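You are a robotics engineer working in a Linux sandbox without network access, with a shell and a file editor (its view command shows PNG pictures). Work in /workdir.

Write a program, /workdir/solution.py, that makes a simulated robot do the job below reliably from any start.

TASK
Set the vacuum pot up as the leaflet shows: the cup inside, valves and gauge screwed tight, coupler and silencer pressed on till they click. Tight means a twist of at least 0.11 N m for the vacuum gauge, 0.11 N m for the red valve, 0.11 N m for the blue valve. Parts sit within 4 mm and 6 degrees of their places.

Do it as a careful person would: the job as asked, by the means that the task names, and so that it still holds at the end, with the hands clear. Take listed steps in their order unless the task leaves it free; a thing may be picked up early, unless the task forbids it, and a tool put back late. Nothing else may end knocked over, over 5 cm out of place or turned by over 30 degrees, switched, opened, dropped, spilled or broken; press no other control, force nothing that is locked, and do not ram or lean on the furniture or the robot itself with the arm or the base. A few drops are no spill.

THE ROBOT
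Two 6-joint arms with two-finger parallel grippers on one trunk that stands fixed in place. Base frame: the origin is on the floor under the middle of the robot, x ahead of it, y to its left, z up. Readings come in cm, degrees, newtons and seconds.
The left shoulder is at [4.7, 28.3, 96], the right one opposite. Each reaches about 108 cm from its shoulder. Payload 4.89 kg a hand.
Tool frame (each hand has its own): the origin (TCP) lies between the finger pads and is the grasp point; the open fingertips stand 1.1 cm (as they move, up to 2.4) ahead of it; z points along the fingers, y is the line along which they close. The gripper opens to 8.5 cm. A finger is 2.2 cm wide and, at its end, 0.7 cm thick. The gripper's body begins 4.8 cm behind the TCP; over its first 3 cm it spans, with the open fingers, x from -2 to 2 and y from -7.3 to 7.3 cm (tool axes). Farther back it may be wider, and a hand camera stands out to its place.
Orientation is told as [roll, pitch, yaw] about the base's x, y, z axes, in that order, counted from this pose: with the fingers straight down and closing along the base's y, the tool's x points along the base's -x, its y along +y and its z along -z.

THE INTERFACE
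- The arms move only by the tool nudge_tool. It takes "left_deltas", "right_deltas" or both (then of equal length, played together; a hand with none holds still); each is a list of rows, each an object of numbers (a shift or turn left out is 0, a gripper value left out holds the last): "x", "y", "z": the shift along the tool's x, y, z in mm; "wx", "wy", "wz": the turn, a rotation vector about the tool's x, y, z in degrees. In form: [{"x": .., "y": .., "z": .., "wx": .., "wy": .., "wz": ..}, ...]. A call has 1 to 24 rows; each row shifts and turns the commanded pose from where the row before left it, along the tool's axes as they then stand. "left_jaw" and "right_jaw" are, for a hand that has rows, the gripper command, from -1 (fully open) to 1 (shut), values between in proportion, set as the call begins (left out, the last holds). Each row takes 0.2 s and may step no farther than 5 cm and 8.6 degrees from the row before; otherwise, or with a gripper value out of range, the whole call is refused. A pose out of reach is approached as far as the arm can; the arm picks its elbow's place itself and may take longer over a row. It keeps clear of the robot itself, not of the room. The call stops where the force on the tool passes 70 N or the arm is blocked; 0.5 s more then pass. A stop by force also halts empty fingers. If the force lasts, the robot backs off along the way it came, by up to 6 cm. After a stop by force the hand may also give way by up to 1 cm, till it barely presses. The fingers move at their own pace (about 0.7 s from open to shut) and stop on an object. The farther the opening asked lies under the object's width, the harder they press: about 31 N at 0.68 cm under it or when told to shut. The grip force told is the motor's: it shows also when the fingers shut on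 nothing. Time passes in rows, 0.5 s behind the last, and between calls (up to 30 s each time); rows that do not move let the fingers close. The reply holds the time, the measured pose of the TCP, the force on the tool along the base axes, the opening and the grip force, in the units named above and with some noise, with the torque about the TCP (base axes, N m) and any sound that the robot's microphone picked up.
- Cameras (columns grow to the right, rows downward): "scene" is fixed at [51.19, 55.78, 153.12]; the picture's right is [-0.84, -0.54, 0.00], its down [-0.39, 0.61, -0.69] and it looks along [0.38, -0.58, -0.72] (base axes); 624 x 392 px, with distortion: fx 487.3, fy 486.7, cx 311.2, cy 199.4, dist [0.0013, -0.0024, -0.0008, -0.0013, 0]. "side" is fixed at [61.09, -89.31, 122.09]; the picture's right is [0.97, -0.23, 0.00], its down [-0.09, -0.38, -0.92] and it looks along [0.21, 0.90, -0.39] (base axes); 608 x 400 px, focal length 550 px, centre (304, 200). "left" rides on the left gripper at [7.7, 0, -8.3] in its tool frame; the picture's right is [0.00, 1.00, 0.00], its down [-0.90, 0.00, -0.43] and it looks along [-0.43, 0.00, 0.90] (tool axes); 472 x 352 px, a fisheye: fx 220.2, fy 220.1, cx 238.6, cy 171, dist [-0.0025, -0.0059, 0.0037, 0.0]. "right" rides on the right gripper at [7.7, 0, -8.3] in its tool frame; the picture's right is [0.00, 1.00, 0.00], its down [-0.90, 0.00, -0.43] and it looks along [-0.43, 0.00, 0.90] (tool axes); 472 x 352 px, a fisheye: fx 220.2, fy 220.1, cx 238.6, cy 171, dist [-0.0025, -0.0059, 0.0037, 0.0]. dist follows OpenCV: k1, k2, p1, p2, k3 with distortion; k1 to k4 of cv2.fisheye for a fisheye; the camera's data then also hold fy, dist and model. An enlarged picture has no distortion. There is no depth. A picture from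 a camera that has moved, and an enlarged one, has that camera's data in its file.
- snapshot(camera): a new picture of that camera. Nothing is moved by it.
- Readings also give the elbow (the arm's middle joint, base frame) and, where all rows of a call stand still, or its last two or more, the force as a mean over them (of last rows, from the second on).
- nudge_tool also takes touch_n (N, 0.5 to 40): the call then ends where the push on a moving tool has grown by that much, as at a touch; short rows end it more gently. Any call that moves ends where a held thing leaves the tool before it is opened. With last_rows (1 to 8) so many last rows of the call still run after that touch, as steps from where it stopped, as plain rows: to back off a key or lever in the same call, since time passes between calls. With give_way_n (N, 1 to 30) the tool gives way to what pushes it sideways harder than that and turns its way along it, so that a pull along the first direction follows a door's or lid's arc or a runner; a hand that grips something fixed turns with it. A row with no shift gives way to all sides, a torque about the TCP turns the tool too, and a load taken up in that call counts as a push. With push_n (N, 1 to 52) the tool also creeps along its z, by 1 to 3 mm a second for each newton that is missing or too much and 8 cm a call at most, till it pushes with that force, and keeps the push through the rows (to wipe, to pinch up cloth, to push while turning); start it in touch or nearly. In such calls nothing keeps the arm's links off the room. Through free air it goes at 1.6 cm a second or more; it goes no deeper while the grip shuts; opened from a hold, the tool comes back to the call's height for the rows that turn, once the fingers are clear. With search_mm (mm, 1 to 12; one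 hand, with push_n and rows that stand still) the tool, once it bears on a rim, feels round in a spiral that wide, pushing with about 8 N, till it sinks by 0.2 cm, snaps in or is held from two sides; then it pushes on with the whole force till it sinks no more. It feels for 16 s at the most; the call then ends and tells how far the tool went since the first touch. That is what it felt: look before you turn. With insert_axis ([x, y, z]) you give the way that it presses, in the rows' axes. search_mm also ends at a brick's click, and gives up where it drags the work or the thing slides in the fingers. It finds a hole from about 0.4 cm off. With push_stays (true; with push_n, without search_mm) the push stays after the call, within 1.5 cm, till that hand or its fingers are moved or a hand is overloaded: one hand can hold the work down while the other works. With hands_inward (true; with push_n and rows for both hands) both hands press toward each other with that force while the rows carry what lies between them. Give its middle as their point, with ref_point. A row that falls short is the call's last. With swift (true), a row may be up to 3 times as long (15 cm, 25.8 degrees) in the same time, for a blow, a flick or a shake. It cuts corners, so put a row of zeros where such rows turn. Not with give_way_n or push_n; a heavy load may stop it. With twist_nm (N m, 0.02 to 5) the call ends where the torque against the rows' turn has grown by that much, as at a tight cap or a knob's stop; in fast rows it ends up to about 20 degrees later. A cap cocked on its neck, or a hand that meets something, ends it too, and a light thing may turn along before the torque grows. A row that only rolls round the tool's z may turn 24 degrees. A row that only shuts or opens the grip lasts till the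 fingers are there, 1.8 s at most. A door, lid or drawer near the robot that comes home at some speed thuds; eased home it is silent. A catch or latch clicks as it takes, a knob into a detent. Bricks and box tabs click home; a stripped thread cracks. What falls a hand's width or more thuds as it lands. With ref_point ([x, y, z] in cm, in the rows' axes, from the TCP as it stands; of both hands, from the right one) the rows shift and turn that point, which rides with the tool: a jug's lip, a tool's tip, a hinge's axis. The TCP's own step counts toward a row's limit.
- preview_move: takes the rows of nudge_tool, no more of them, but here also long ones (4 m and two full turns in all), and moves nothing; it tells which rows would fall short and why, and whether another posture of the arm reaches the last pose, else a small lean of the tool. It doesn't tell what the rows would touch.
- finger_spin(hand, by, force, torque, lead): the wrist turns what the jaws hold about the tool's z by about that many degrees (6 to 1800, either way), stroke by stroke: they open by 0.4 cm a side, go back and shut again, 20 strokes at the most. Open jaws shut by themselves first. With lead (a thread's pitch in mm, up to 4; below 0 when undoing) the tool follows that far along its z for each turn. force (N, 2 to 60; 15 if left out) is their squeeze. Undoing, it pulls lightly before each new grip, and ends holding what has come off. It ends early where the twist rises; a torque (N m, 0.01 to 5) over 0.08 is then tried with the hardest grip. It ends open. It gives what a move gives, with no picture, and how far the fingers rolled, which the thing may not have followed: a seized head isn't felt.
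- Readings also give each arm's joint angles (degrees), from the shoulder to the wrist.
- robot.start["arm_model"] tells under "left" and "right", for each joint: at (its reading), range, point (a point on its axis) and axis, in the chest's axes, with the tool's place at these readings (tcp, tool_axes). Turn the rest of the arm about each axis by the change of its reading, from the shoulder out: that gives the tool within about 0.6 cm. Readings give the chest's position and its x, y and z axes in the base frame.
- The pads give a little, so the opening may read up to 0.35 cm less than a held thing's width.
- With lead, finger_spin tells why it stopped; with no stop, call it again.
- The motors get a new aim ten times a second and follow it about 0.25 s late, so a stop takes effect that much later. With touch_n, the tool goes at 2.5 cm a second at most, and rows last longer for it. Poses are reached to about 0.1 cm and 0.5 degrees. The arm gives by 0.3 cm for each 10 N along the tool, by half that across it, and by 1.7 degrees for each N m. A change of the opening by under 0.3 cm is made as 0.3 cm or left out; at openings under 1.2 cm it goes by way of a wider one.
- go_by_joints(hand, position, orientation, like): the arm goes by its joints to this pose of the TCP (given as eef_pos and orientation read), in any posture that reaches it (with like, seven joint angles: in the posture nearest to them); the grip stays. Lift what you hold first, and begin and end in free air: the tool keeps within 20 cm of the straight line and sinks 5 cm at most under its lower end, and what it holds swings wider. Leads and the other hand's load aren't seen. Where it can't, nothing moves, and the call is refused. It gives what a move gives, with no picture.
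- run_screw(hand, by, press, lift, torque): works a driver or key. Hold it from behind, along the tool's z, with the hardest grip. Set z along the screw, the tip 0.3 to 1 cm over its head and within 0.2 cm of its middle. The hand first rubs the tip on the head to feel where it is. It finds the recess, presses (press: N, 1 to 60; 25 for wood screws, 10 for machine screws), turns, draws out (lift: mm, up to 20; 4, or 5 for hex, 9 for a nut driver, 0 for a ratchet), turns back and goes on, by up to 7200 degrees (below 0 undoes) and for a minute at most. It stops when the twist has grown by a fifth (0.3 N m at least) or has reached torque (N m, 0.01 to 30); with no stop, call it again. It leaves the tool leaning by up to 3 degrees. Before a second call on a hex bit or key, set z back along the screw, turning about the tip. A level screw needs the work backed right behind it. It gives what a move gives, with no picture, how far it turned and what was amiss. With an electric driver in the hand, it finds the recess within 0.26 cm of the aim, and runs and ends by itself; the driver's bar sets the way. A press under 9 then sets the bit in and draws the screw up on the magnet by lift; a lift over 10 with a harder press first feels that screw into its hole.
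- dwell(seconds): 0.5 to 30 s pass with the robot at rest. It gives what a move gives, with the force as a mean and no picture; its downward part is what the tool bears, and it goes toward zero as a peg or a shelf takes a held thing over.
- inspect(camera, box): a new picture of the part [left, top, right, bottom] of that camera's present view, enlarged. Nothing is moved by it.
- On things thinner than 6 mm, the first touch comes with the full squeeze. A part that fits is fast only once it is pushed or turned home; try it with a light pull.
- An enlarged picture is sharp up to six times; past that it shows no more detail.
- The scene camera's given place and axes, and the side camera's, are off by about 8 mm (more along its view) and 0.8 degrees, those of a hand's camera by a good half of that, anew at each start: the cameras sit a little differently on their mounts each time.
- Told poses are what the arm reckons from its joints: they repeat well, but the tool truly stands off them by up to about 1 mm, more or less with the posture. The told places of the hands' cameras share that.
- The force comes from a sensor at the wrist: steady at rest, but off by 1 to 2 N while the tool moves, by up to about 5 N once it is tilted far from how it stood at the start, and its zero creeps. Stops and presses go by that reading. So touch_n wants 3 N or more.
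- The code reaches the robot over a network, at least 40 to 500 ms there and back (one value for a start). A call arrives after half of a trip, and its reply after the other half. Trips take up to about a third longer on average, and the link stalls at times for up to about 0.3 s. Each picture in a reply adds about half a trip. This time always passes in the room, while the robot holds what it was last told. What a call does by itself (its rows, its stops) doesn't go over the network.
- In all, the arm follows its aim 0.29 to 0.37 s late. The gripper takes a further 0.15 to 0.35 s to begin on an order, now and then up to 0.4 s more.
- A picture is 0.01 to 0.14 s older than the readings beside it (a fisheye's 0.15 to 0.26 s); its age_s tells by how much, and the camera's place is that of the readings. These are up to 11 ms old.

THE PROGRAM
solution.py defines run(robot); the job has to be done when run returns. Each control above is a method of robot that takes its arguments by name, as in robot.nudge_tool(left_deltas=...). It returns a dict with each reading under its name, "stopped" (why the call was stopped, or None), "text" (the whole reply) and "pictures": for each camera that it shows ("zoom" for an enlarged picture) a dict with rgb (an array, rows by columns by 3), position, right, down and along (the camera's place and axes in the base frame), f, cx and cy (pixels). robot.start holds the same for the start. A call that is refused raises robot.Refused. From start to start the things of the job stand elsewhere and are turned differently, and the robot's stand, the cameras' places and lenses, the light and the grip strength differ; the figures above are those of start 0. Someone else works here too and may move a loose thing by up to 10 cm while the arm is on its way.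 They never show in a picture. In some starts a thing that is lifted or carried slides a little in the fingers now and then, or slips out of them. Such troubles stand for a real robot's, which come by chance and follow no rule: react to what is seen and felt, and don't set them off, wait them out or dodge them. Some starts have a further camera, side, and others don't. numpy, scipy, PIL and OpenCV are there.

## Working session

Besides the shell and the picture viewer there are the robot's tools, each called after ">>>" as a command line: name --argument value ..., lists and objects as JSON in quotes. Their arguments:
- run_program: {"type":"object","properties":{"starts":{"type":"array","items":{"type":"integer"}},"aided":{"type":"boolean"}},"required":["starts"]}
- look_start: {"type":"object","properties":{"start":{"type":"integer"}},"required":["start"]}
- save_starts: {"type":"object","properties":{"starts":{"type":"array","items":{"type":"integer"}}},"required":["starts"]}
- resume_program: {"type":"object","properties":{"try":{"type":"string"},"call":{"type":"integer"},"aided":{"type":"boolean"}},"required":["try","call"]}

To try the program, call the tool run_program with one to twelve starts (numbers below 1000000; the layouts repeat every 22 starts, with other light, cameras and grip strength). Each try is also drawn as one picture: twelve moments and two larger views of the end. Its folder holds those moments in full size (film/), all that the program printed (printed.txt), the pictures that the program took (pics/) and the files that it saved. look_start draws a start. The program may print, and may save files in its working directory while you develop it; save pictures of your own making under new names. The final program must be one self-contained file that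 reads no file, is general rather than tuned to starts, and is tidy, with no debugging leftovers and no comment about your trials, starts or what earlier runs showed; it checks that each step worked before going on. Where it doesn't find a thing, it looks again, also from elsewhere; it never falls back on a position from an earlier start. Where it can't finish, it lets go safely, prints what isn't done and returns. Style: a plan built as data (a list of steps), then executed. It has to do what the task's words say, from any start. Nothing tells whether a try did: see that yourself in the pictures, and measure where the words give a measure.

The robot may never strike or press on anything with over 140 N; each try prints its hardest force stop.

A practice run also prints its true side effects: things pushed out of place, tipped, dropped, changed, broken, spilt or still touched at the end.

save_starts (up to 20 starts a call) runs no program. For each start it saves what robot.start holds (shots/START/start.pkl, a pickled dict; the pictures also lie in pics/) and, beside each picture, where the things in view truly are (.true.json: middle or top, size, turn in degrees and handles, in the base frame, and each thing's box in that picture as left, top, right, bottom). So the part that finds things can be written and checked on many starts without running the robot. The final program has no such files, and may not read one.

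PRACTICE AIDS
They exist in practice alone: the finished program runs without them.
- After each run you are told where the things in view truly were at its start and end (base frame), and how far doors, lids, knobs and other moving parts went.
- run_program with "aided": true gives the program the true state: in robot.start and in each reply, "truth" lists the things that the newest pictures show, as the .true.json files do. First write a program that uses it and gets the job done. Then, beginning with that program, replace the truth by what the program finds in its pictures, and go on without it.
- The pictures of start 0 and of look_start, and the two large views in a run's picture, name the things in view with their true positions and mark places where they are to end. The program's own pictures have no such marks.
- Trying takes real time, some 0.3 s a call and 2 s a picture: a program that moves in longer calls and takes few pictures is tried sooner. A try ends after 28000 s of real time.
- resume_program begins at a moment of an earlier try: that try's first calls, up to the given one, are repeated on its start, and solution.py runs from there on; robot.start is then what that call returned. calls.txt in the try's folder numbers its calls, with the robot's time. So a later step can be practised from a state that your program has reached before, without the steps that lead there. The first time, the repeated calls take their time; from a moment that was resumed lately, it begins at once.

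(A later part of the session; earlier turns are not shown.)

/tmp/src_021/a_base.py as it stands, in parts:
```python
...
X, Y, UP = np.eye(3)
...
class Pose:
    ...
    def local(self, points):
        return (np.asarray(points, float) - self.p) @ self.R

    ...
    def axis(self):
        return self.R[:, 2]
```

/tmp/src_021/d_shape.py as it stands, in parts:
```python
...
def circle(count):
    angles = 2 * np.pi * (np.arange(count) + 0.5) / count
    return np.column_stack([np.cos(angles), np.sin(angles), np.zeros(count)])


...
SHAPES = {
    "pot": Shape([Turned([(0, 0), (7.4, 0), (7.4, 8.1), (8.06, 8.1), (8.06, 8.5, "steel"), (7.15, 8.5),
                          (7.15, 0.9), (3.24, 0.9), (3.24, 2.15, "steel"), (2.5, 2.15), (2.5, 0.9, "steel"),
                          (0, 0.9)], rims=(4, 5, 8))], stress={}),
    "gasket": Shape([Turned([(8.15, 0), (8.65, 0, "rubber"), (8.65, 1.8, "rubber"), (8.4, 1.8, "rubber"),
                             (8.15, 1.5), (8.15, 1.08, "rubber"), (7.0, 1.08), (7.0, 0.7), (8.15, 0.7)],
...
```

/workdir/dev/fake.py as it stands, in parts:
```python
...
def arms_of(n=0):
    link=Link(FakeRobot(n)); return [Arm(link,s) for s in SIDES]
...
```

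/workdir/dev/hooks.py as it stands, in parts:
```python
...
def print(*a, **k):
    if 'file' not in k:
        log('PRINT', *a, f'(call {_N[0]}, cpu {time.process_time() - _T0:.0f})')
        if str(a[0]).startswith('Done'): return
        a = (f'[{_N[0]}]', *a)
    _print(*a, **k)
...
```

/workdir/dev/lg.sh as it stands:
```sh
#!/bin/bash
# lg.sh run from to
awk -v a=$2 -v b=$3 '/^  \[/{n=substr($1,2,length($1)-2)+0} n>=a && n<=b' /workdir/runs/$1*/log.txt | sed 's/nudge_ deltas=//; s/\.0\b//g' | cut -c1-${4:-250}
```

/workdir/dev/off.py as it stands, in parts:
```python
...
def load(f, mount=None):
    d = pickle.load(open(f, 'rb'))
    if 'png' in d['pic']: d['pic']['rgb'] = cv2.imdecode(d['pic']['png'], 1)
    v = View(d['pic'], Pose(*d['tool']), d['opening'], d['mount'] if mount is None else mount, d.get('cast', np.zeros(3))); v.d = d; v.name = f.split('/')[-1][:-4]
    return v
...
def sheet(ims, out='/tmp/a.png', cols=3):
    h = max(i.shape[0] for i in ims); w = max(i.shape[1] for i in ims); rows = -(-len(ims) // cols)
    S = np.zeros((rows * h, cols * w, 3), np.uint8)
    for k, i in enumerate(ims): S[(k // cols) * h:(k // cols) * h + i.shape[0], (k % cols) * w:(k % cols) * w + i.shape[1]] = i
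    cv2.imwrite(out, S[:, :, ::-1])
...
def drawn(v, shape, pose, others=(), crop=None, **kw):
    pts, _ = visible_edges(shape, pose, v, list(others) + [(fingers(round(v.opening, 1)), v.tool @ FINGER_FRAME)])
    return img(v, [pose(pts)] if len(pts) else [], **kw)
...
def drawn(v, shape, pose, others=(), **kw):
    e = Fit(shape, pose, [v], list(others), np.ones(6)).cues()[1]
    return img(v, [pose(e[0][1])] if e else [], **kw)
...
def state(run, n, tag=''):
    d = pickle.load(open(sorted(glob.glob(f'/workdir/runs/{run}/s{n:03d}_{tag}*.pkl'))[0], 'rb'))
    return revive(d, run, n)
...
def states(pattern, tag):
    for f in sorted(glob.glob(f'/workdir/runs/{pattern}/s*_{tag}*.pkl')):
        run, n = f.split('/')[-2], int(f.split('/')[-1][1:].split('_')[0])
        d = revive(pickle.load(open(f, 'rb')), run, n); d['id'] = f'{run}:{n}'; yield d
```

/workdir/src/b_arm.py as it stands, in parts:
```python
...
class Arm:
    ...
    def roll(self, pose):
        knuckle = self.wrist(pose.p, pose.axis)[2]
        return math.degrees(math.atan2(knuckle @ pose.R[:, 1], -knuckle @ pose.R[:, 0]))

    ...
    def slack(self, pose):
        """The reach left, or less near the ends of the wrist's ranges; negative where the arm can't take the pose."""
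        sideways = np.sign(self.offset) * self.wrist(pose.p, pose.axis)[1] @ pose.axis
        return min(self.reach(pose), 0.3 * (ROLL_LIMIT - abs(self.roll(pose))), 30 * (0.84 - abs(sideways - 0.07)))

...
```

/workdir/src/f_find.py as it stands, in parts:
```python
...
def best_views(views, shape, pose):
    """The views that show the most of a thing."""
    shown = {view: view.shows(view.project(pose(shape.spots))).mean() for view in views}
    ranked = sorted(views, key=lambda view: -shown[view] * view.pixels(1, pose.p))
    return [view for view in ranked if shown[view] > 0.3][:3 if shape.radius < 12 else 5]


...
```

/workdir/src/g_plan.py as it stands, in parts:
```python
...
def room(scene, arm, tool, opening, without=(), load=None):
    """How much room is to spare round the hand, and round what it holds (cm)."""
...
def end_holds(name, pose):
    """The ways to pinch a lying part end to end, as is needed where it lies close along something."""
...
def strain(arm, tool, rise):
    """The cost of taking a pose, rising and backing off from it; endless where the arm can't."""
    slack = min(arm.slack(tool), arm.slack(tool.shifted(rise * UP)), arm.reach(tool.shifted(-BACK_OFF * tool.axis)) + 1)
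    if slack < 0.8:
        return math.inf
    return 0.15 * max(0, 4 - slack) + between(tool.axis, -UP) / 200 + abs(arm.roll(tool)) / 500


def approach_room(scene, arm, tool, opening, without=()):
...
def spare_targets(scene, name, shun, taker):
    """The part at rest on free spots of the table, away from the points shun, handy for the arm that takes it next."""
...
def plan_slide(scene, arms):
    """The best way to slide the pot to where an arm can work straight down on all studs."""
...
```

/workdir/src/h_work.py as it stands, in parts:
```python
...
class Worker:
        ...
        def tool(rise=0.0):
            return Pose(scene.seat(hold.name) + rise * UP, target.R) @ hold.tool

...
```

```bash
cd /workdir; grep -v '^  \[' runs/023_start12/log.txt | cut -c1-220 | sed -n '1,400p' | grep -n -i 'red\|TROUBLE\|SLIDE' | head -70
```

```text
10:SEARCH red valve [ 66.08 -10.19  74.97] t90 ERR [-0.12  0.11 -0.03] dt0 0.60+0.73 5s
43:SLIDE left [91.46  4.93 73.94] [-6. 22.  0.] [] cost 2.1 chord 1.7 12s
45:SLIDE left [91.51  4.94 73.94] [-6. 22.  0.] [] cost 2.1 chord 1.7 9s
49:PLAN red valve left cost 2.16 chord 0.8 w 2.8 open 3.5 tilt 28/65 roll 53/34 slack 8.6/4.3 room 0.31/0.55 [-0.9   1.99  3.61] to [89.4  28.38 84.82] 6s
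51:EXAMINE red valve [ 66.14 -10.26  74.97] t90 ERR [-0.06  0.04 -0.03] dt0 0.57+0.86 moved 0.09 v157 v159
52:PLAN red valve left cost 2.27 chord 0.8 w 2.7 open 3.9 tilt 29/65 roll 52/33 slack 8.6/4.5 room 0.28/0.52 [-0.93  1.98  3.61] to [89.45 28.38 84.82] 3s
53:CONFIRM red valve [ 66.13 -10.23  74.95] t91 ERR [-0.07  0.07 -0.05] dt1 v162
54:TROUBLE the fingers did not get hold of the red valve @ pick<seat<run<run<<module><_run_code
55:PRINT Trouble with the red valve tight on the red stud: the fingers did not get hold of the red valve. (call 167, cpu 145)
59:SEARCH red valve [ 66.24 -10.24  74.97] t90 ERR [-0.16  0.16 -0.03] dt0 0.60+0.76 1s
87:PLAN red valve left cost 3.41 chord 0.8 w 2.7 open 3.4 tilt 28/65 roll -126/-60 slack 8.6/0.9 room 0.31/0.32 [-0.93  1.98  3.61] to [89.35 27.71 84.82] 3s
89:EXAMINE red valve [ 66.34 -10.32  74.99] t90 ERR [-0.06  0.08 -0.01] dt0 0.57+0.84 moved 0.14 v359 v361
90:PLAN red valve left cost 3.87 chord 0.8 w 2.7 open 3.4 tilt 28/65 roll -126/-60 slack 8.6/0.9 room 0.32/0.31 [-0.94  1.97  3.61] to [89.32 27.69 84.82] 3s
91:CONFIRM red valve [ 66.34 -10.32  74.95] t90 ERR [-0.06  0.08 -0.05] dt0 v364
92:TROUBLE the fingers did not get hold of the red valve @ pick<seat<run<run<<module><_run_code
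93:PRINT Trouble with the red valve tight on the red stud: the fingers did not get hold of the red valve. (call 369, cpu 229)
96:SEARCH red valve [ 66.46 -10.33  74.96] t90 ERR [-0.14  0.07 -0.04] dt0 0.64+0.84 1s
99:PLAN red valve NONE 5s
101:EXAMINE red valve [ 66.53 -10.36  75.03] t90 ERR [-0.07  0.04  0.03] dt0 0.65+0.79 moved 0.11 v398 v400
102:PLAN red valve NONE 2s
103:PLAN red valve left cost 3.68 chord 0.8 w 2.7 open 3.4 tilt 29/65 roll -125/-61 slack 8.6/0.8 room 0.32/0.24 [-0.96  1.97  3.61] to [89.31 27.64 84.82] 3s
104:CONFIRM red valve [ 66.55 -10.36  74.95] t91 ERR [-0.05  0.04 -0.05] dt1 v405
105:TROUBLE the fingers did not get hold of the red valve @ pick<seat<run<run<<module><_run_code
106:PRINT Trouble with the red valve tight on the red stud: the fingers did not get hold of the red valve. (call 410, cpu 261)
109:SEARCH red valve [ 66.87 -10.37  74.96] t90 ERR [-0.13  0.13 -0.04] dt0 0.61+0.72 1s
112:PLAN red valve left cost 4.39 chord 0.8 w 2.7 open 3.4 tilt 28/65 roll -125/-61 slack 8.6/0.8 room 0.32/0.27 [-0.95  1.97  3.61] to [89.26 27.7  84.82] 4s
114:EXAMINE red valve [ 66.95 -10.41  74.96] t90 ERR [-0.05  0.09 -0.04] dt0 0.64+0.82 moved 0.09 v438 v440
115:PLAN red valve left cost 3.35 chord 0.8 w 2.7 open 3.4 tilt 29/65 roll -126/-60 slack 8.5/0.8 room 0.32/0.30 [-0.95  1.97  3.61] to [89.31 27.68 84.82] 3s
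116:CONFIRM red valve [ 66.96 -10.41  74.95] t90 ERR [-0.04  0.09 -0.05] dt0 v443
117:TROUBLE the fingers did not get hold of the red valve @ pick<seat<run<run<<module><_run_code
118:PRINT Trouble with the red valve tight on the red stud: the fingers did not get hold of the red valve. (call 448, cpu 288)
121:SEARCH red valve [ 67.05 -10.43  74.95] t90 ERR [-0.15  0.07 -0.05] dt0 0.59+0.75 1s
124:PLAN red valve left cost 4.14 chord 0.8 w 2.7 open 3.4 tilt 28/65 roll -125/-60 slack 8.6/0.9 room 0.32/0.32 [-0.94  1.97  3.61] to [89.22 27.71 84.82] 3s
126:EXAMINE red valve [ 67.18 -10.51  74.98] t90 ERR [-0.02 -0.01 -0.02] dt0 0.59+0.85 moved 0.15 v478 v480
127:PLAN red valve left cost 5.18 chord 0.8 w 2.7 open 3.4 tilt 29/65 roll -125/-60 slack 8.6/0.9 room 0.32/0.31 [-0.94  1.97  3.61] to [89.32 27.69 84.82] 3s
128:CONFIRM red valve [ 67.17 -10.51  74.95] t90 ERR [-0.03 -0.01 -0.05] dt0 v483
129:TROUBLE the fingers did not get hold of the red valve @ pick<seat<run<run<<module><_run_code
130:PRINT Trouble with the red valve tight on the red stud: the fingers did not get hold of the red valve. (call 488, cpu 315)
133:SEARCH red valve [ 67.56 -10.52  74.94] t90 ERR [-0.14  0.08 -0.06] dt0 0.63+0.84 1s
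136:PLAN red valve NONE 5s
138:EXAMINE red valve [ 67.57 -10.55  75.01] t90 ERR [-0.13  0.05  0.01] dt0 0.60+0.80 moved 0.08 v515 v517
139:PLAN red valve NONE 2s
140:PLAN red valve NONE 3s
141:PLAN red valve right cost 2.00 chord 2.1 w 2.7 open 3.9 tilt 15/15 roll -63/24 slack 19.5/5.0 room 0.57/1.38 [-1.03  2.01  2.6 ] to [83.7  -4.07 75.03] 8s
142:EXAMINE red valve [ 67.62 -10.56  75.02] t90 ERR [-0.08  0.04  0.02] dt0 0.66+0.80 moved 0.09 v519 v521
143:PLAN red valve right cost 2.03 chord 2.1 w 2.7 open 3.9 tilt 15/15 roll -62/23 slack 19.5/4.5 room 0.56/1.38 [-0.99  2.03  2.  ] to [83.7  -4.07 75.02] 4s
144:CONFIRM red valve [ 67.61 -10.56  74.95] t90 ERR [-0.09  0.04 -0.05] dt0 v524
145:TROUBLE the fingers did not get hold of the red valve @ pick<set_aside<make_room<prepare<seat<run
146:PRINT Trouble with the red valve tight on the red stud: the fingers did not get hold of the red valve. (call 529, cpu 363)
147:PRINT NOT DONE: the red valve tight on the red stud. (call 532, cpu 363)
149:PRINT NOT DONE: the coupler clicked onto the red valve. (call 532, cpu 363)
```

```bash
cd /workdir; cat dev/off.py dev/fake.py dev/sr.py dev/dry.py
```

```text
import glob, sys
exec(''.join(open(f).read() for f in sorted(glob.glob('/workdir/src/[a-y]_*.py'))))
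import pickle, time
np.set_printoptions(suppress=True, linewidth=200, precision=3)
def load(f, mount=None):
    d = pickle.load(open(f, 'rb'))
    if 'png' in d['pic']: d['pic']['rgb'] = cv2.imdecode(d['pic']['png'], 1)
    v = View(d['pic'], Pose(*d['tool']), d['opening'], d['mount'] if mount is None else mount, d.get('cast', np.zeros(3))); v.d = d; v.name = f.split('/')[-1][:-4]
    return v
def ring(c, r, n=60, a0=0, a1=360):
    a = np.radians(a0 + (np.arange(n) + .5) * (a1 - a0) / n)
    return np.array(c) + r * np.stack([np.cos(a), np.sin(a), 0 * a], 1), np.stack([-np.sin(a), np.cos(a), 0 * a], 1)
def img(v, pts=(), gain=1.4, sc=1.0, col=(255, 255, 0), label=None):
    im = cv2.resize(np.clip(v.rgb * gain, 0, 255).astype(np.uint8), None, fx=sc, fy=sc, interpolation=cv2.INTER_CUBIC if sc > 1 else cv2.INTER_AREA)
    for P in pts:
        for p in (v.project(P) + .5) * sc - .5: cv2.circle(im, tuple(np.round(np.clip(p, -1e3, 1e4) * 16).astype(int)), 12, col, -1, cv2.LINE_AA, 4)
    cv2.putText(im, label or getattr(v, 'name', ''), (3, 12), 0, .42, (255, 255, 255))
    return im
def sheet(ims, out='/tmp/a.png', cols=3):
    h = max(i.shape[0] for i in ims); w = max(i.shape[1] for i in ims); rows = -(-len(ims) // cols)
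    S = np.zeros((rows * h, cols * w, 3), np.uint8)
    for k, i in enumerate(ims): S[(k // cols) * h:(k // cols) * h + i.shape[0], (k % cols) * w:(k % cols) * w + i.shape[1]] = i
    cv2.imwrite(out, S[:, :, ::-1])
def plane(v, O, U, W, ru, rw, px, step=.5, gain=1.4):
    a = np.arange(ru[0], ru[1], px); b = np.arange(rw[0], rw[1], px)
    im = np.clip(sample(v.rgb, v.project(np.array(O, float) + a[None, :, None] * np.array(U) + b[:, None, None] * np.array(W))) * gain, 0, 255).astype(np.uint8); ov = im.copy()
    for a in np.arange(np.ceil(ru[0] / step) * step, ru[1], step):
        x = int(round((a - ru[0]) / px)); cv2.line(ov, (x, 0), (x, im.shape[0]), (255, 255, 0), 1); cv2.putText(im, '%g' % round(a, 2), (x + 2, 10), 0, .35, (255, 255, 0))
    for a in np.arange(np.ceil(rw[0] / step) * step, rw[1], step):
        y = int(round((a - rw[0]) / px)); cv2.line(ov, (0, y), (im.shape[1], y), (255, 255, 0), 1); cv2.putText(im, '%g' % round(a, 2), (0, y - 2), 0, .35, (255, 255, 0))
    return cv2.addWeighted(im, .78, ov, .22, 0)
def runviews(n, pat='*'): return [load(f) for f in sorted(glob.glob(f'/workdir/runs/{n}*/v*{pat}.pkl'))]

NAMES = {'pot': 'vacuum pot', 'gasket': 'gasket', 'lid': 'pot lid', 'cup': 'silicone cup', 'gauge': 'vacuum gauge', 'red valve': 'red valve', 'blue valve': 'blue valve', 'silencer': 'silencer', 'coupler': 'hose coupler', 'board': 'fittings board'}
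def views(n, run='006'):
    vs = runviews(f'{run}_start{n}'); m = {v.d['side']: v.d['mount'] for v in vs}
    for v in vs: v.remount(m[v.d['side']])
    if run == '006':
        for side in m:
            c = colour_cast([v for v in vs if v.d['side'] == side and v.name.endswith('sur')][1])
            for v in vs:
                if v.d['side'] == side: v.tints -= np.float32(c); v.cast = c
    return vs
def drawn(v, shape, pose, others=(), crop=None, **kw):
    pts, _ = visible_edges(shape, pose, v, list(others) + [(fingers(round(v.opening, 1)), v.tool @ FINGER_FRAME)])
    return img(v, [pose(pts)] if len(pts) else [], **kw)
def boxmid(name, pose):
    h = SHAPES[name].hull; return pose((h.min(0) + h.max(0)) / 2)
def drawn(v, shape, pose, others=(), **kw):
    e = Fit(shape, pose, [v], list(others), np.ones(6)).cues()[1]
    return img(v, [pose(e[0][1])] if e else [], **kw)
def V(run, name): return load(glob.glob(f'/workdir/runs/{run}*/{name}.pkl')[0]) if '_' in run else None
def state(run, n, tag=''):
    d = pickle.load(open(sorted(glob.glob(f'/workdir/runs/{run}/s{n:03d}_{tag}*.pkl'))[0], 'rb'))
    return revive(d, run, n)
def revive(d, run, n):
    ups = [f for f in sorted(glob.glob(f'/workdir/runs/{run}/s*_update.pkl')) if int(f.split('/')[-1][1:].split('_')[0]) <= n]
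    t = Table.__new__(Table); t.__dict__.update(pickle.load(open(ups[-1], 'rb'))['table'])
    sc = Scene(t); sc.poses = {k: Pose(*v) for k, v in d['poses'].items()}; sc.mounted = d['mounted']; sc.home = d['home']
    d['scene'] = sc; d['V'] = [load(f'/workdir/runs/{run}/{v}.pkl') for v in d.get('views', [])]
    for k in ('guess', 'found'):
        if k in d: d[k] = Pose(*d[k])
    return d
def states(pattern, tag):
    for f in sorted(glob.glob(f'/workdir/runs/{pattern}/s*_{tag}*.pkl')):
        run, n = f.split('/')[-2], int(f.split('/')[-1][1:].split('_')[0])
        d = revive(pickle.load(open(f, 'rb')), run, n); d['id'] = f'{run}:{n}'; yield d
from off import *
class FakeRobot:
    def __init__(s,n): s.start=pickle.load(open(f'/workdir/shots/{n}/start.pkl','rb'))
def arms_of(n=0):
    link=Link(FakeRobot(n)); return [Arm(link,s) for s in SIDES]
def set_arm(arm,pose,opening):
    r=arm.link.readings=dict(arm.link.readings); r[arm.side+'_eef_pos']=list(pose.p); r[arm.side+'_orientation']=list(Rotation.from_matrix(pose.R@FINGERS_DOWN.T).as_euler('xyz',degrees=True)); r[arm.side+'_width']=opening; arm.aim=arm.pose
def plan_seat(sc,arms,name): return plan_transfer(sc,arms,holds(name,sc.poses[name],GRIPS[name].leans),lambda arm:list(seat_targets(sc,arm,name)),lambda:0)
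from off import *
ims=[]
for a in sys.argv[1:]:
    run,n,name=a.split(':'); n=int(n)
    d=state(run,n,'update'); sc=d['scene']; t=d['truth'][NAMES[name]]; c=np.array(t['centre']); sc.poses.pop(name,None); sc.table=Table(sc.table.height,d['V'],sc.solids(*[k for k in LOOKS if SHAPES[k].radius<4.1 and k not in sc.mounted and k!='cup']))
    print(run,n,c,t['tilt'],'oob',sc.table.at(sc.table.out_of_bounds,c))
    R=Scene.refit
    def rf(s,name,g,vs,**k):
        r=R(s,name,g,vs,**k); print('   guess',boxmid(name,g).round(1),'t%d'%between(g.axis,UP),'->',boxmid(name,r.pose).round(1),'t%d'%between(r.pose.axis,UP),'%.2f+%.2f'%(r.colour,r.outline),len(vs)); return r
    Scene.refit=rf; s=sc.search(name,d['V']); Scene.refit=R
    for v in best_views(d['V'],SHAPES[name],Pose(c-SHAPES[name].middle))[:3]:
        r=int(v.pixels(SHAPES[name].radius+2,c)); full=drawn(v,SHAPES[name],s.pose) if s.pose else img(v)
        p=v.project(c).astype(int); im=np.pad(full,((r,r),(r,r),(0,0)))[max(p[1],0):p[1]+2*r,max(p[0],0):p[0]+2*r]; ims.append(cv2.resize(im,(220,220)))
    while len(ims)%3: ims.append(np.zeros((220,220,3),np.uint8))
sheet(ims,cols=6)
"""Dry run of the whole plan with instant, exact moves. usage: dry.py run:n[:seed] ..."""
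exec(open('off.py').read()); exec(open('fake.py').read().replace('from off import *', ''))
import traceback
VERB = '-v' in sys.argv
class Dry:
    class Refused(Exception): pass
    def __init__(s): s.start = FakeRobot(0).start
def play(arm, poses, opening=None, **o):
    W.rows += len(poses)
    for a, b in zip([arm.aim] + poses, poses):
        assert np.linalg.norm(a.p - b.p) <= 5 and np.linalg.norm(turn_of(a.R.T @ b.R)) <= 8.6, 'row too long'
        if arm.slack(b) < -0.2: print('   SLACK', round(arm.slack(b), 1), [f.name for f in traceback.extract_stack()[-7:-1]])
        h = W.load(arm)
        if h and (b @ h.tool.inverse()).p[2] > 82.5: W.high += 1
    w = arm.opening if opening is None else opening
    if opening is not None and W.width and opening < W.width: w = W.width
    stop = None; end = poses[-1]; f = [x.name for x in traceback.extract_stack()[-5:-1]]
    if 'feel' in f and ('insert' in f or 'press' in f): stop = 'touch'; end = end.shifted(0.9 * UP)
    if 'feel' in f and 'set_down' in f: stop = 'touch'; end = end.shifted(3 * UP)
    set_arm(arm, end, w); r = arm.link.readings; r[arm.side + '_gripper_force'] = 30 * (opening is None or w > opening)
    if 'twist_nm' in o:
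        W.strokes += 1
        if W.strokes % 3 == 0: r[arm.side + '_moment'] = [0, 0, .3]
    elif opening: r[arm.side + '_moment'] = [0, 0, 0]
    if 'push_n' in o: arm.link.clicked = True
    return dict(stopped=stop, text='')
Arm.play = play
def examine(w, arm, name, *along):
    for arm in sorted(w.arms, key=lambda o: o is not arm):
        tools = plan_looks(w.scene, arm, name, 0)
        if tools: break
    else: raise Trouble('no look')
    for t in tools: w.travel(arm, t, FULL_OPENING)
    return w.scene.poses[name]
Worker.examine = examine; Worker.confirm = lambda *a: None; Worker.look_in_hand = lambda *a: False; Worker.survey = lambda w: w.park()
_pick = Worker.pick
def pick(w, T):
    w.width = T.hold.width; a = w.scene.poses[T.hold.name] @ T.hold.tool; b = T.target @ T.hold.tool
    w.notes.append(f'{T.hold.name[:3]}{T.arm.side[0].upper()}{T.cost:.1f}' + ('' if span(T.target.p, w.scene.seat(T.hold.name)) < 1 else '(aside)'))
    if VERB: print('  ', w.notes[-1], 'tilt %d/%d' % (between(a.axis, -UP), between(b.axis, -UP)), w.scene.poses[T.hold.name].p.round(), T.target.p.round())
    _pick(w, T)
Worker.pick = pick
_pw = plan_way
def plan_way(scene, arm, goal, load=None):
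    t = time.time(); r = _pw(scene, arm, goal, load)
    if load and goal.p[2] > arm.aim.p[2] + 5:
        low = [s for s in r if s.p[2] < arm.aim.p[2] + 3.5]
        W.notes[-1] += '' if low else '!noporch'; W.cpu = max(W.cpu, time.time() - t)
        if VERB: print('     way', arm.aim.p.round(), *[s.p.round() for s in r], '%.1fs' % (time.time() - t))
    return r
def wrapstep(f, width):
    def g(w, name): w.width = width(name); return f(w, name)
    return g
PLAN[:] = [replace(s, actions=tuple({look_round: lambda *a: None, tighten: wrapstep(tighten, lambda n: TURNING_GRIPS[n][0]), press: wrapstep(press, lambda n: 0), draw_near: wrapstep(draw_near, lambda n: 2.4)}.get(a, a) for a in s.actions)) for s in PLAN]
_W = Worker; _print = print
def print(*a, **k):
    if not str(a[0]).startswith('Done'): _print('  ', *a, **k)
def shuffled(sc, seed):
    rng = np.random.default_rng(seed)
    if seed % 2:
        mirror = lambda p: Pose([p.p[0], -p.p[1], p.p[2]], turn(UP * -2 * bearing(p.axis if p.axis[2] < .9 else p.R[:, 0])) @ p.R)
        sc.poses = {k: mirror(p) for k, p in sc.poses.items()}
        for k, v in vars(sc.table).items():
            if k not in ('height', 'points'): setattr(sc.table, k, v[:, ::-1])
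    for name in ('gauge', 'red valve', 'blue valve', 'silencer', 'coupler', 'lid'):
        p = sc.poses[name]; m = p(SHAPES[name].middle)
        for _ in range(20):
            R = turn(UP * rng.uniform(0, 360)); q = Pose(m + R @ (p.p - m), R @ p.R)
            if gap(q(SHAPES[name].hull), sc.solids(name)).min() > 0.4: sc.poses[name] = q; break
for arg in [a for a in sys.argv[1:] if a != '-v']:
    run_, seed = (arg.split(':') + ['0'])[:2]
    sc = next(states(run_, 'update'))['scene']
    for k in list(sc.poses): sc.put(k, sc.poses[k])
    if int(seed): shuffled(sc, int(seed))
    W = _W(Dry()); W.scene = sc; W.rows = W.high = W.width = W.strokes = W.cpu = 0; W.notes = []; Worker = lambda r: W; t0 = time.time()
    run(Dry()); _print(arg, *W.notes, 'pot', sc.poses['pot'].p[:2].round(), f'rows {W.rows} high {W.high} waycpu {W.cpu:.1f} {time.time() - t0:.0f}s', flush=True)
```

```bash
cd /workdir; dev/lg.sh 023_start12 160 169 230; dev/lg.sh 023_start12 524 530 230; cd dev; export OMP_NUM_THREADS=1; cat > x.py <<'E'
from off import *
ims=[]
for n in (159,521):
    d=state('023_start12',n,'examinered'); sc=d['scene']
    p=d['found']; print(p.p, p.R.T@UP, d['truth']['red valve'])
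    for v in d['V']: ims.append(drawn(v,SHAPES['red valve'],p,sc=0.8))
    v=load(f'/workdir/runs/023_start12/v{n+3}.pkl'); ims.append(drawn(v,SHAPES['red valve'],p,sc=0.8))
sheet(ims)
E
python x.py
```

```text
  [160] 389.2 L nudge_ left=1 jaw=0.07 [62.82, -7.54, 84.98] [-0.1, -14.6, -41.1] F [0, -0.4, 0.4] M [0.06, 0, -0.01] w 3.91 0.1 | 
  [161] 392.2 L nudge_ left=11 [64.31, -12.68, 80.7] [16.7, 24.5, -90.2] F [-0.9, 0, -0.6] M [0, -0.13, -0.08] w 3.91 0.1 | 
CONFIRM red valve [ 66.13 -10.23  74.95] t91 ERR [-0.07  0.07 -0.05] dt1 v162
  [163] 395 L nudge_ left=3 [64.82, -12.08, 79.34] [16.7, 24.5, -90.2] F [-0.8, 0, -0.3] M [0, -0.11, -0.07] w 3.91 0.1 | 
  [164] 397.4 L nudge_ left=8 touch_n=5 [65.52, -11.09, 77.17] [16.7, 24.5, -89.7] F [-1.1, -0.1, -0.5] M [0.02, -0.15, -0.07] w 3.91 0 | 
  [165] 398.8 L nudge_ left=1 jaw=1 [65.48, -11.14, 77.49] [16.5, 24.7, -89.8] F [-2.5, 0, 5.8] M [0.02, -0.2, -0.06] w 2.09 38.1 | 
  [166] 400 L nudge_ left=2 [65.49, -11.14, 77.49] [16.5, 24.7, -89.8] F [-2.1, -0.1, 5.8] M [0, -0.19, -0.06] w 2.09 37.6 | 
  [167] 401.8 L nudge_ left=1 jaw=0.07 [65.49, -11.13, 77.49] [16.5, 24.6, -89.8] F [-0.7, -0.3, -0.5] M [0.03, -0.12, -0.06] w 3.95 0.1 | 
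TROUBLE the fingers did not get hold of the red valve @ pick<seat<run<run<<module><_run_code
PRINT Trouble with the red valve tight on the red stud: the fingers did not get hold of the red valve. (call 167, cpu 145)
  [168] 403.6 L nudge_ left=5 [64.36, -12.69, 80.65] [16.5, 24.6, -89.8] F [-0.9, 0.1, -0.7] M [0.01, -0.14, -0.09] w 3.95 0 | 
  [169] 404.9 L nudge_ left=3 [64.41, -12.75, 80.92] [16.5, 24.6, -89.8] F [-0.9, 0.3, -0.4] M [-0.03, -0.12, -0.11] w 3.95 0 | 
  [525] 1273.8 R nudge_ right=3 [66.48, -9.74, 79.64] [-14.9, 0.1, 80.7] F [0, -0.7, 0.2] M [0.07, 0.02, 0.02] w 3.91 0.1 | 
  [526] 1276.3 R nudge_ right=8 touch_n=5 [67.29, -9.8, 77.28] [-15, -0.6, 80.7] F [-0.1, -0.4, 0.9] M [0.03, 0.04, 0] w 3.91 0.1 | 
  [527] 1277.9 R nudge_ right=1 jaw=1 [67.28, -9.8, 77.32] [-15, -0.7, 80.7] F [-0.7, -0.4, 1.5] M [0.05, -0.04, 0] w 2.17 38 | 
  [528] 1279.1 R nudge_ right=2 [67.28, -9.8, 77.32] [-15, -0.7, 80.7] F [-0.3, -0.4, 1.7] M [0.06, -0.03, 0.01] w 2.17 38.1 | 
  [529] 1280.5 R nudge_ right=1 jaw=0.07 [67.27, -9.77, 77.26] [-15, -0.7, 80.7] F [0, -0.5, 0.6] M [0.05, 0.03, 0] w 3.95 0 | 
TROUBLE the fingers did not get hold of the red valve @ pick<set_aside<make_room<prepare<seat<run
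PRINT Trouble with the red valve tight on the red stud: the fingers did not get hold of the red valve. (call 529, cpu 363)
  [530] 1282.2 R nudge_ right=5 [66.24, -9.63, 81.13] [-15, -0.7, 80.7] F [0.3, -0.4, -0.3] M [0.04, 0.04, -0.02] w 3.95 0.1 | 
[66.235 -7.547 75.058] [-0.296  0.955 -0.004] {'name': 'red valve', 'centre': [66.2, -10.3, 75.0], 'size': [2.2, 2.8, 5.4], 'yaw': -7.0, 'tilt': 90, 'foot_top_z': [73.5, 76.5], 'n': 159}
[67.815 -7.854 75.107] [-0.307  0.952 -0.003] {'name': 'red valve', 'centre': [67.7, -10.6, 75.0], 'size': [2.2, 2.8, 5.4], 'yaw': -9.0, 'tilt': 90, 'foot_top_z': [73.5, 76.5], 'n': 521}
```

View /tmp/a.png

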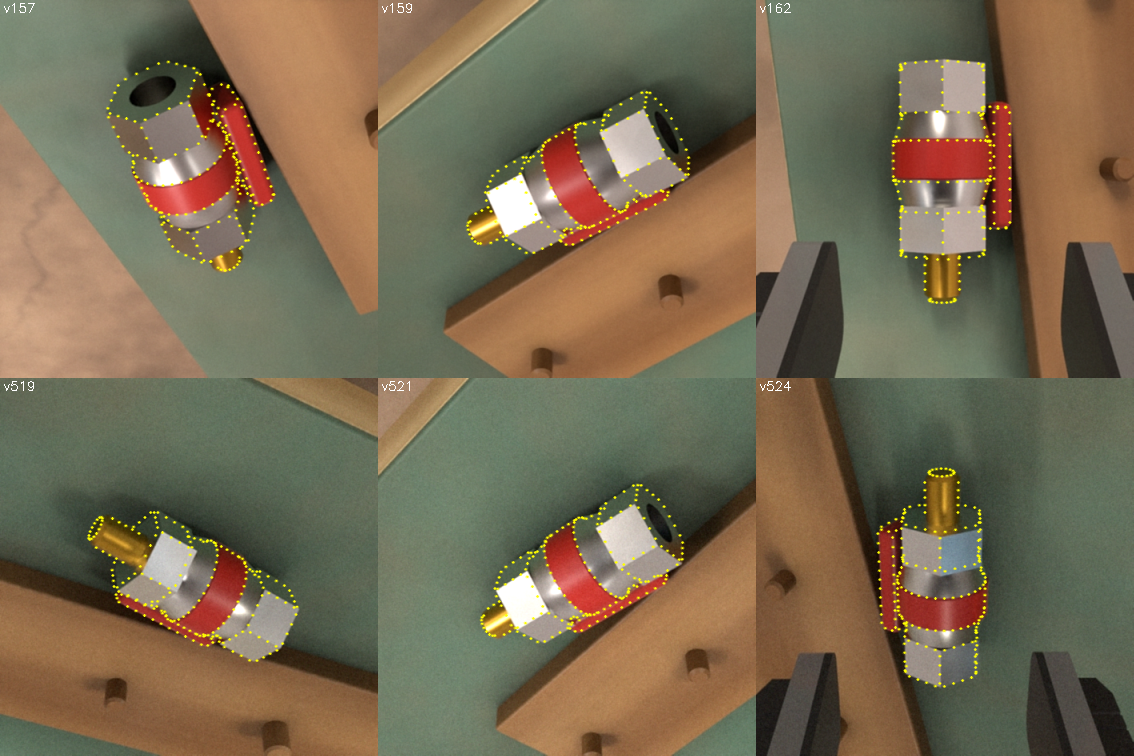

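```bash
cd /workdir; grep -v '^  \[' runs/023_start13/log.txt | cut -c1-200 | sed -n '4,14p;38,56p'; cd dev; export OMP_NUM_THREADS=1; cat > x.py <<'E'
from off import *
ims=[]
ds=list(states('023_start13','update'))
for d in ds[:2]:
    sc=d['scene']; p=sc.poses['blue valve']; print(d['truth']['blue valve'], p.p, p.axis, p.R.T@UP)
    for v in best_views(d['V'],SHAPES['blue valve'],p)[:3]: ims.append(drawn(v,SHAPES['blue valve'],p,sc=0.8))
sheet(ims)
E
python x.py
```

```text
SEARCH pot [91.92 -2.08 78.26] t0 ERR [0.02 0.02 0.06] dt0 0.96+0.98 2s
SEARCH gasket [94.61 26.99 74.9 ] t0 ERR [ 0.11 -0.11  0.  ] dt0 0.70+0.85 3s
SEARCH lid [ 92.56 -22.19  75.78] t0 ERR [ 0.06  0.01 -0.02] dt0 0.65+0.91 3s
SEARCH board [76.29 -8.09 74.88] t0 ERR [ 0.09  0.01 -0.02] dt0 (old) 0.84+0.90 3s
SEARCH cup [75.   19.64 76.99] t0 ERR [ 0.1   0.04 -0.01] dt0 0.96+0.87 2s
SEARCH gauge [76.28  0.42 77.63] t0 ERR [0.08 0.02 0.03] dt0 0.77+0.78 7s
SEARCH red valve [ 76.91 -28.25  75.01] t90 ERR [0.11 0.05 0.01] dt-0 0.65+0.84 5s
SEARCH blue valve [85.06  3.98 74.99] t90 ERR [ 0.16 -0.02 -0.31] dt0 0.64+0.73 6s
SEARCH silencer [72.56  9.66 74.78] t98 ERR [ 0.06  0.06 -0.02] dt0 0.74+0.91 1s
SEARCH coupler [81.36 -6.63 74.97] t90 ERR [ 0.06 -0.03 -0.03] dt0 0.77+0.73 9s
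PRINT Done: the table looked over. (call 42, cpu 45)
CONFIRM gasket [91.87 -2.06 82.72] t0 ERR [-0.03  0.04  0.02] dt0 v121
INHAND False before lid [91.89 -2.08 87.21] t0 ERR [0.09 0.02 0.01] dt0 | after lid [91.89 -2.08 87.21] t0 ERR [0.09 0.02 0.01] dt0 v122
EXAMINE gasket [91.84 -2.08 82.82] t0 ERR [-0.06  0.02  0.12] dt0 0.61+0.91 moved 0.11 v129 v132
EXAMINE lid [91.87 -2.07 84.79] t0 ERR [0.07 0.03 0.09] dt0 0.67+0.81 moved 0.11 v130 v133
PRINT Done: the lid in the gasket. (call 133, cpu 100)
SLIDE left [91.92 -2.09 73.99] [-7. 26.  0.] ['blue valve'] cost 4.7 chord 1.4 11s
PLAN blue valve NONE 3s
TROUBLE the blue valve can't be taken where it lies @ plan<set_aside<draw_near<run<run<<module>
PRINT Trouble with the pot within reach: the blue valve can't be taken where it lies. (call 133, cpu 114)
SEARCH lid [91.91 -2.07 84.71] t0 ERR [0.11 0.03 0.01] dt0 0.68+0.89 1s
SEARCH board [76.27 -8.08 74.9 ] t0 ERR [0.07 0.02 0.  ] dt0 (old) 0.83+0.92 1s
SEARCH gauge [76.27  0.33 77.64] t0 ERR [ 0.07 -0.07  0.04] dt0 0.79+0.64 1s
SEARCH red valve [ 76.9  -28.24  75.  ] t90 ERR [0.1  0.06 0.  ] dt0 0.64+0.83 1s
SEARCH blue valve [85.06  3.95 75.02] t90 ERR [ 0.16 -0.05 -0.28] dt0 0.62+0.63 1s
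SEARCH silencer [72.54  9.62 74.8 ] t98 ERR [ 0.04  0.02 -0.  ] dt0 0.73+0.94 1s
SEARCH coupler [81.34 -6.67 74.98] t90 ERR [ 0.04 -0.07 -0.02] dt0 0.76+0.75 17s
SLIDE left [91.97 -2.09 73.99] [-7. 26.  0.] ['blue valve'] cost 4.7 chord 1.4 13s
PLAN blue valve NONE 4s
TROUBLE the blue valve can't be taken where it lies @ plan<set_aside<draw_near<run<run<<module>
{'name': 'blue valve', 'centre': [84.9, 4.0, 75.3], 'size': [2.2, 2.8, 5.4], 'yaw': 161.0, 'tilt': 90, 'foot_top_z': [73.5, 77.0], 'n': 42} [85.7    6.615 75.083] [-0.318 -0.948 -0.001] [-0.337  0.941 -0.001]
{'name': 'blue valve', 'centre': [84.9, 4.0, 75.3], 'size': [2.2, 2.8, 5.4], 'yaw': 161.0, 'tilt': 90, 'foot_top_z': [73.5, 77.0], 'n': 152} [85.723  6.582 75.077] [-0.328 -0.945 -0.001] [-0.314  0.949 -0.001]
```

View /tmp/a.png

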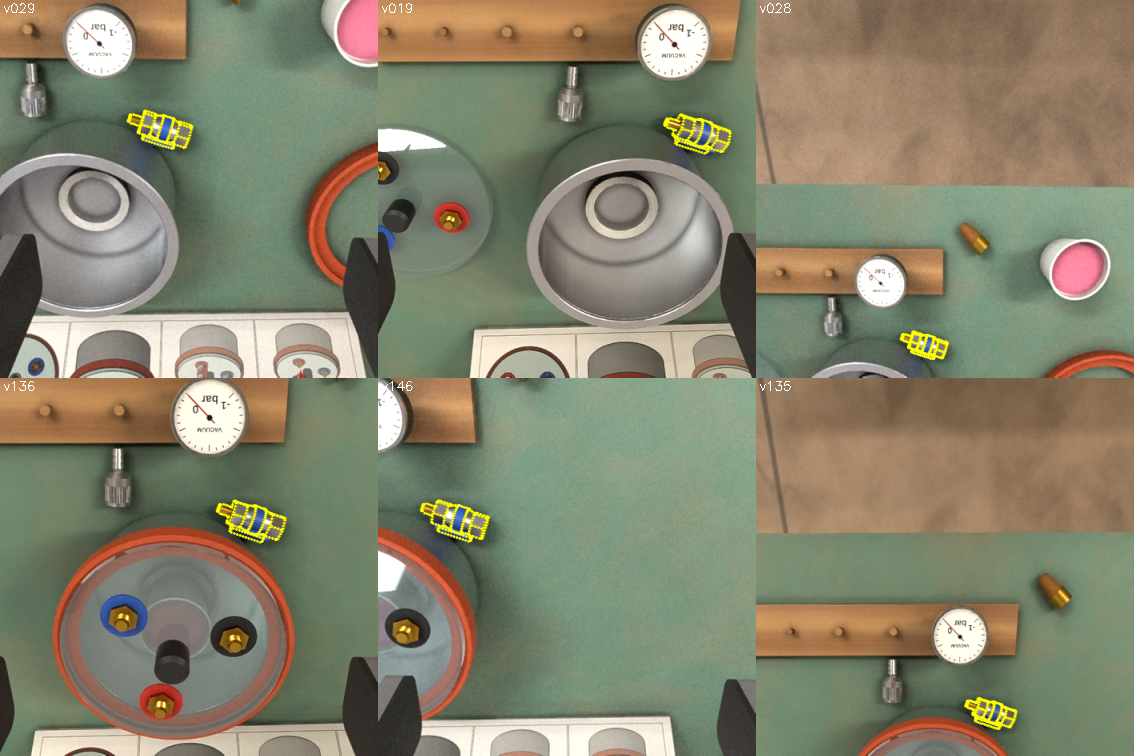

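```bash
cd /workdir/dev; export OMP_NUM_THREADS=1; cat > x.py <<'E'
from fake import *
d=state('023_start13',133,'plan'); sc=d['scene']; arms=arms_of(13); name='blue valve'
p=sc.poses[name]
for h in end_holds(name,p):
    t=p@h.tool
    if h.chord==.25 and abs(h.tool.local(SHAPES[name].middle)[0])<.1:
      for arm in arms:
        print(arm.side,t.axis.round(2),t.R[:,0].round(1),'strain %.2f'%strain(arm,t,2.5),'slack %.1f roll %d'%(arm.slack(t),arm.roll(t)),'room %.2f'%room(sc,arm,t,h.width,[name]),'app %.2f %.2f'%(approach_room(sc,arm,t,h.width+1.2),approach_room(sc,arm,t,h.width+.7)))
sl=plan_slide(sc,arms)
tg=list(spare_targets(sc,name,np.vstack([point + 8 * circle(12) for point in sl.track]),sl.arm)); print(len(tg),[t.p.round() for t,c in tg[::12]])
E
python x.py
```

```text
left [-0.67  0.23 -0.71] [ 0.7 -0.2 -0.7] strain inf slack -16.2 roll -179 room -1.08 app -1.08 -1.08
right [-0.67  0.23 -0.71] [ 0.7 -0.2 -0.7] strain inf slack -14.1 roll -154 room -1.08 app -1.08 -1.08
left [-0.67  0.23 -0.71] [-0.7  0.2  0.7] strain inf slack -16.2 roll 0 room -1.10 app -1.10 -1.10
right [-0.67  0.23 -0.71] [-0.7  0.2  0.7] strain inf slack -14.1 roll 25 room -1.10 app -1.10 -1.10
left [-0.47  0.16 -0.87] [ 0.8 -0.3 -0.5] strain inf slack -9.4 roll -178 room -1.24 app -1.24 -1.24
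right [-0.47  0.16 -0.87] [ 0.8 -0.3 -0.5] strain inf slack -8.8 roll -148 room -1.24 app -1.24 -1.24
left [-0.47  0.16 -0.87] [-0.8  0.3  0.5] strain inf slack -9.4 roll 1 room -1.24 app -1.24 -1.24
right [-0.47  0.16 -0.87] [-0.8  0.3  0.5] strain inf slack -8.8 roll 31 room -1.24 app -1.24 -1.24
left [-0.24  0.08 -0.97] [ 0.9 -0.3 -0.3] strain inf slack -3.2 roll -178 room -1.09 app -1.09 -1.09
right [-0.24  0.08 -0.97] [ 0.9 -0.3 -0.3] strain inf slack -3.6 roll -143 room -1.09 app -1.09 -1.09
left [-0.24  0.08 -0.97] [-0.9  0.3  0.3] strain inf slack -2.1 roll 1 room -0.99 app -0.99 -0.99
right [-0.24  0.08 -0.97] [-0.9  0.3  0.3] strain inf slack -3.6 roll 36 room -0.99 app -0.99 -0.99
left [ 0.  0. -1.] [ 0.9 -0.3 -0. ] strain inf slack -3.1 roll -178 room -0.95 app -0.95 -0.95
right [ 0.  0. -1.] [ 0.9 -0.3 -0. ] strain 0.72 slack 1.3 roll -139 room -0.95 app -0.95 -0.95
left [ 0.  0. -1.] [-0.9  0.3  0. ] strain 0.00 slack 5.1 roll 1 room -0.95 app -0.95 -0.95
right [ 0.  0. -1.] [-0.9  0.3  0. ] strain 0.52 slack 1.3 roll 40 room -0.95 app -0.95 -0.95
left [ 0.25 -0.08 -0.97] [ 0.9 -0.3  0.3] strain inf slack -3.1 roll -178 room -0.65 app -0.65 -0.65
right [ 0.25 -0.08 -0.97] [ 0.9 -0.3  0.3] strain 0.35 slack 5.5 roll -137 room -0.65 app -0.65 -0.65
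left [ 0.25 -0.08 -0.97] [-0.9  0.3 -0.3] strain 0.08 slack 11.6 roll 1 room -0.65 app -0.65 -0.65
right [ 0.25 -0.08 -0.97] [-0.9  0.3 -0.3] strain 0.16 slack 5.5 roll 42 room -0.65 app -0.65 -0.65
left [ 0.47 -0.16 -0.87] [ 0.8 -0.3  0.5] strain inf slack -3.1 roll -178 room -0.50 app -0.51 -0.50
right [ 0.47 -0.16 -0.87] [ 0.8 -0.3  0.5] strain 0.43 slack 8.7 roll -137 room -0.50 app -0.51 -0.50
left [ 0.47 -0.16 -0.87] [-0.8  0.3 -0.5] strain 0.15 slack 16.9 roll 1 room -0.50 app -0.51 -0.50
right [ 0.47 -0.16 -0.87] [-0.8  0.3 -0.5] strain 0.23 slack 8.7 roll 42 room -0.50 app -0.51 -0.50
left [ 0.67 -0.22 -0.71] [ 0.7 -0.2  0.7] strain inf slack -3.1 roll -178 room -1.22 app -1.25 -1.23
right [ 0.67 -0.22 -0.71] [ 0.7 -0.2  0.7] strain 0.51 slack 7.1 roll -140 room -1.22 app -1.25 -1.23
left [ 0.67 -0.22 -0.71] [-0.7  0.2 -0.7] strain 0.23 slack 20.0 roll 1 room -1.22 app -1.25 -1.23
right [ 0.67 -0.22 -0.71] [-0.7  0.2 -0.7] strain 0.30 slack 7.1 roll 39 room -1.22 app -1.25 -1.23
108 [array([72., 36., 75.]), array([72., 34., 75.]), array([70., 17., 75.]), array([76., 36., 75.]), array([72., 32., 75.]), array([74., 34., 75.]), array([70., 29., 75.]), array([72., 40., 75.]), array([70., 27., 75.])]
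```

```bash
cd /workdir; grep -v '^  \[' runs/023_start14/log.txt | cut -c1-200 | sed -n '14,60p' | grep -i 'cup\|TROUBLE'; dev/lg.sh 023_start14 55 68 330 | grep '^  \['
```

```text
PLAN cup left cost 0.99 chord 1.2 w 5.7 open 6.9 tilt 10/10 roll 28/11 slack 24.7/2.2 room 0.60/0.74 [-0.25  0.15  6.55] to [90.33 -0.64 74.87] 7s
EXAMINE cup [70.92 25.16 77.09] t0 ERR [-0.08  0.06  0.09] dt0 0.92+0.87 moved 0.12 v050 v053
PLAN cup left cost 0.99 chord 1.2 w 5.7 open 6.9 tilt 9/10 roll 28/11 slack 24.8/2.2 room 0.60/0.70 [-0.25  0.15  6.55] to [90.36 -0.62 74.87] 4s
CONFIRM cup [70.93 25.16 76.98] t0 ERR [-0.07  0.06 -0.02] dt0 v056
TROUBLE the left arm fell short: stopped in row 6 (left hand): the held thing left the tool; the commanded pose is now the measured one @ move<travel<insert<<genexpr><seat<run
PRINT Trouble with the cup in the pot: the left arm fell short: stopped in row 6 (left hand): the held thing left the tool; the commanded pose is now the measured one. (call 62, cpu 57)
TROUBLE the cup does not sit in the fingers as it should @ look_in_hand<_in_hand2<set_down<let_go<recover<run
PRINT While letting go: the cup does not sit in the fingers as it should. (call 64, cpu 58)
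SEARCH cup [74.89 21.7  77.  ] t0 ERR [-0.01 -0.   -0.  ] dt0 0.98+0.91 3s
PLAN cup left cost 1.04 chord 1.2 w 5.7 open 6.9 tilt 9/10 roll -5/11 slack 22.6/2.2 room 0.60/0.72 [-0.29  0.    6.55] to [90.29 -0.65 74.87] 5s
EXAMINE cup [74.82 21.72 77.09] t0 ERR [-0.08  0.02  0.09] dt0 0.90+0.86 moved 0.14 v096 v100
PLAN cup left cost 1.04 chord 1.2 w 5.7 open 6.9 tilt 9/10 roll 9/11 slack 24.0/2.2 room 0.60/0.72 [-0.28  0.08  6.55] to [90.36 -0.61 74.87] 6s
CONFIRM cup [74.83 21.72 76.98] t0 ERR [-0.07  0.02 -0.02] dt0 v103
INHAND False before cup [90.42 -0.57 86.89] t0 ERR [-0.08  0.03 -0.01] dt-1 | after cup [90.42 -0.57 86.89] t0 ERR [-0.08  0.03 -0.01] dt-1 v111
TROUBLE the left arm fell short: stopped in row 9 (left hand): the held thing left the tool; the commanded pose is now the measured one @ move<insert<<genexpr><seat<run<run
PRINT Trouble with the cup in the pot: the left arm fell short: stopped in row 9 (left hand): the held thing left the tool; the commanded pose is now the measured one. (call 112, cpu 101)
TROUBLE the cup does not sit in the fingers as it should @ look_in_hand<_in_hand2<set_down<let_go<recover<run
PRINT While letting go: the cup does not sit in the fingers as it should. (call 114, cpu 102)
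SEARCH cup NONE 0.00+0.00 3s
  [55] 132.2 L nudge_ left=10 [70.11, 25.57, 84.45] [-0.3, -9.9, -30] F [-0.2, 0.2, -0.2] M [-0.04, -0.03, 0] w 6.99 0 | 
  [57] 135.2 L nudge_ left=3 [70.36, 25.58, 82.95] [0.2, -9.8, -30.1] F [-0.2, -0.1, 0.1] M [0.01, -0.03, 0.01] w 6.99 0.1 | 
  [58] 137.8 L nudge_ left=8 touch_n=5 [70.61, 25.27, 80.56] [0.2, -9.8, -30.1] F [-0.2, 0, 0.1] M [0, -0.02, 0.01] w 6.99 0 | 
  [59] 139.5 L nudge_ left=1 jaw=-0.25 [70.67, 25.3, 80.61] [-0.1, -9.6, -30] F [-0.3, -0.4, -0.1] M [0.01, 0.03, 0.01] w 5.52 16.4 | 
  [60] 140.9 L nudge_ left=2 [70.68, 25.31, 80.61] [-0.1, -9.6, -30] F [-0.5, -0.4, 0] M [0, -0.02, 0.01] w 5.52 17 | 
  [61] 142.9 L nudge_ left=5 [70.67, 25.3, 83.07] [0, -9.6, -30] F [-0.2, 0.1, -1.6] M [-0.03, -0.02, -0.01] w 5.52 17 | 
  [62] 144.9 L nudge_ left=24 [76.54, 18.42, 84.77] [-0.2, -9.5, -29.9] F [-0.5, 0.1, -0.2] M [-0.04, -0.07, 0] w 5.37 0.1 | stopped in row 6 (left hand): the held thing left the tool; the commanded pose is now the measured one
  [63] 147.3 L nudge_ left=7 [70.74, 25.3, 82.64] [-0.2, -9.6, -29.9] F [-0.2, -0.1, -0.2] M [0, -0.02, 0] w 5.37 0.1 | 
  [65] 153 L nudge_ left=22 touch_n=4 [70.62, 25.34, 76.18] [-0.1, -9.6, -29.9] F [-0.2, -0.3, 1.5] M [0, 0.03, 0] w 5.37 0 | stopped in row 19 (left hand): the force on the tool changed by as much as was asked; the commanded pose now lies on the row's line, as far along as the tool got
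  [66] 154.8 L nudge_ left=1 jaw=-0.63 [70.62, 25.34, 76.18] [-0.1, -9.6, -29.9] F [0.2, 0, 0.4] M [-0.02, 0.03, 0] w 6.96 0.1 | 
  [67] 156.8 L nudge_ left=5 [70.03, 25.74, 80.08] [-0.1, -9.6, -29.9] F [0.1, 0, -0.5] M [-0.02, 0.01, -0.03] w 6.96 0 | 
  [68] 159.6 L nudge_ left=9 [82, 13.93, 103.96] [-0.1, 0, -0.1] F [-0.1, 0.3, -0.6] M [-0.06, -0.02, 0] w 6.96 0 | 
```

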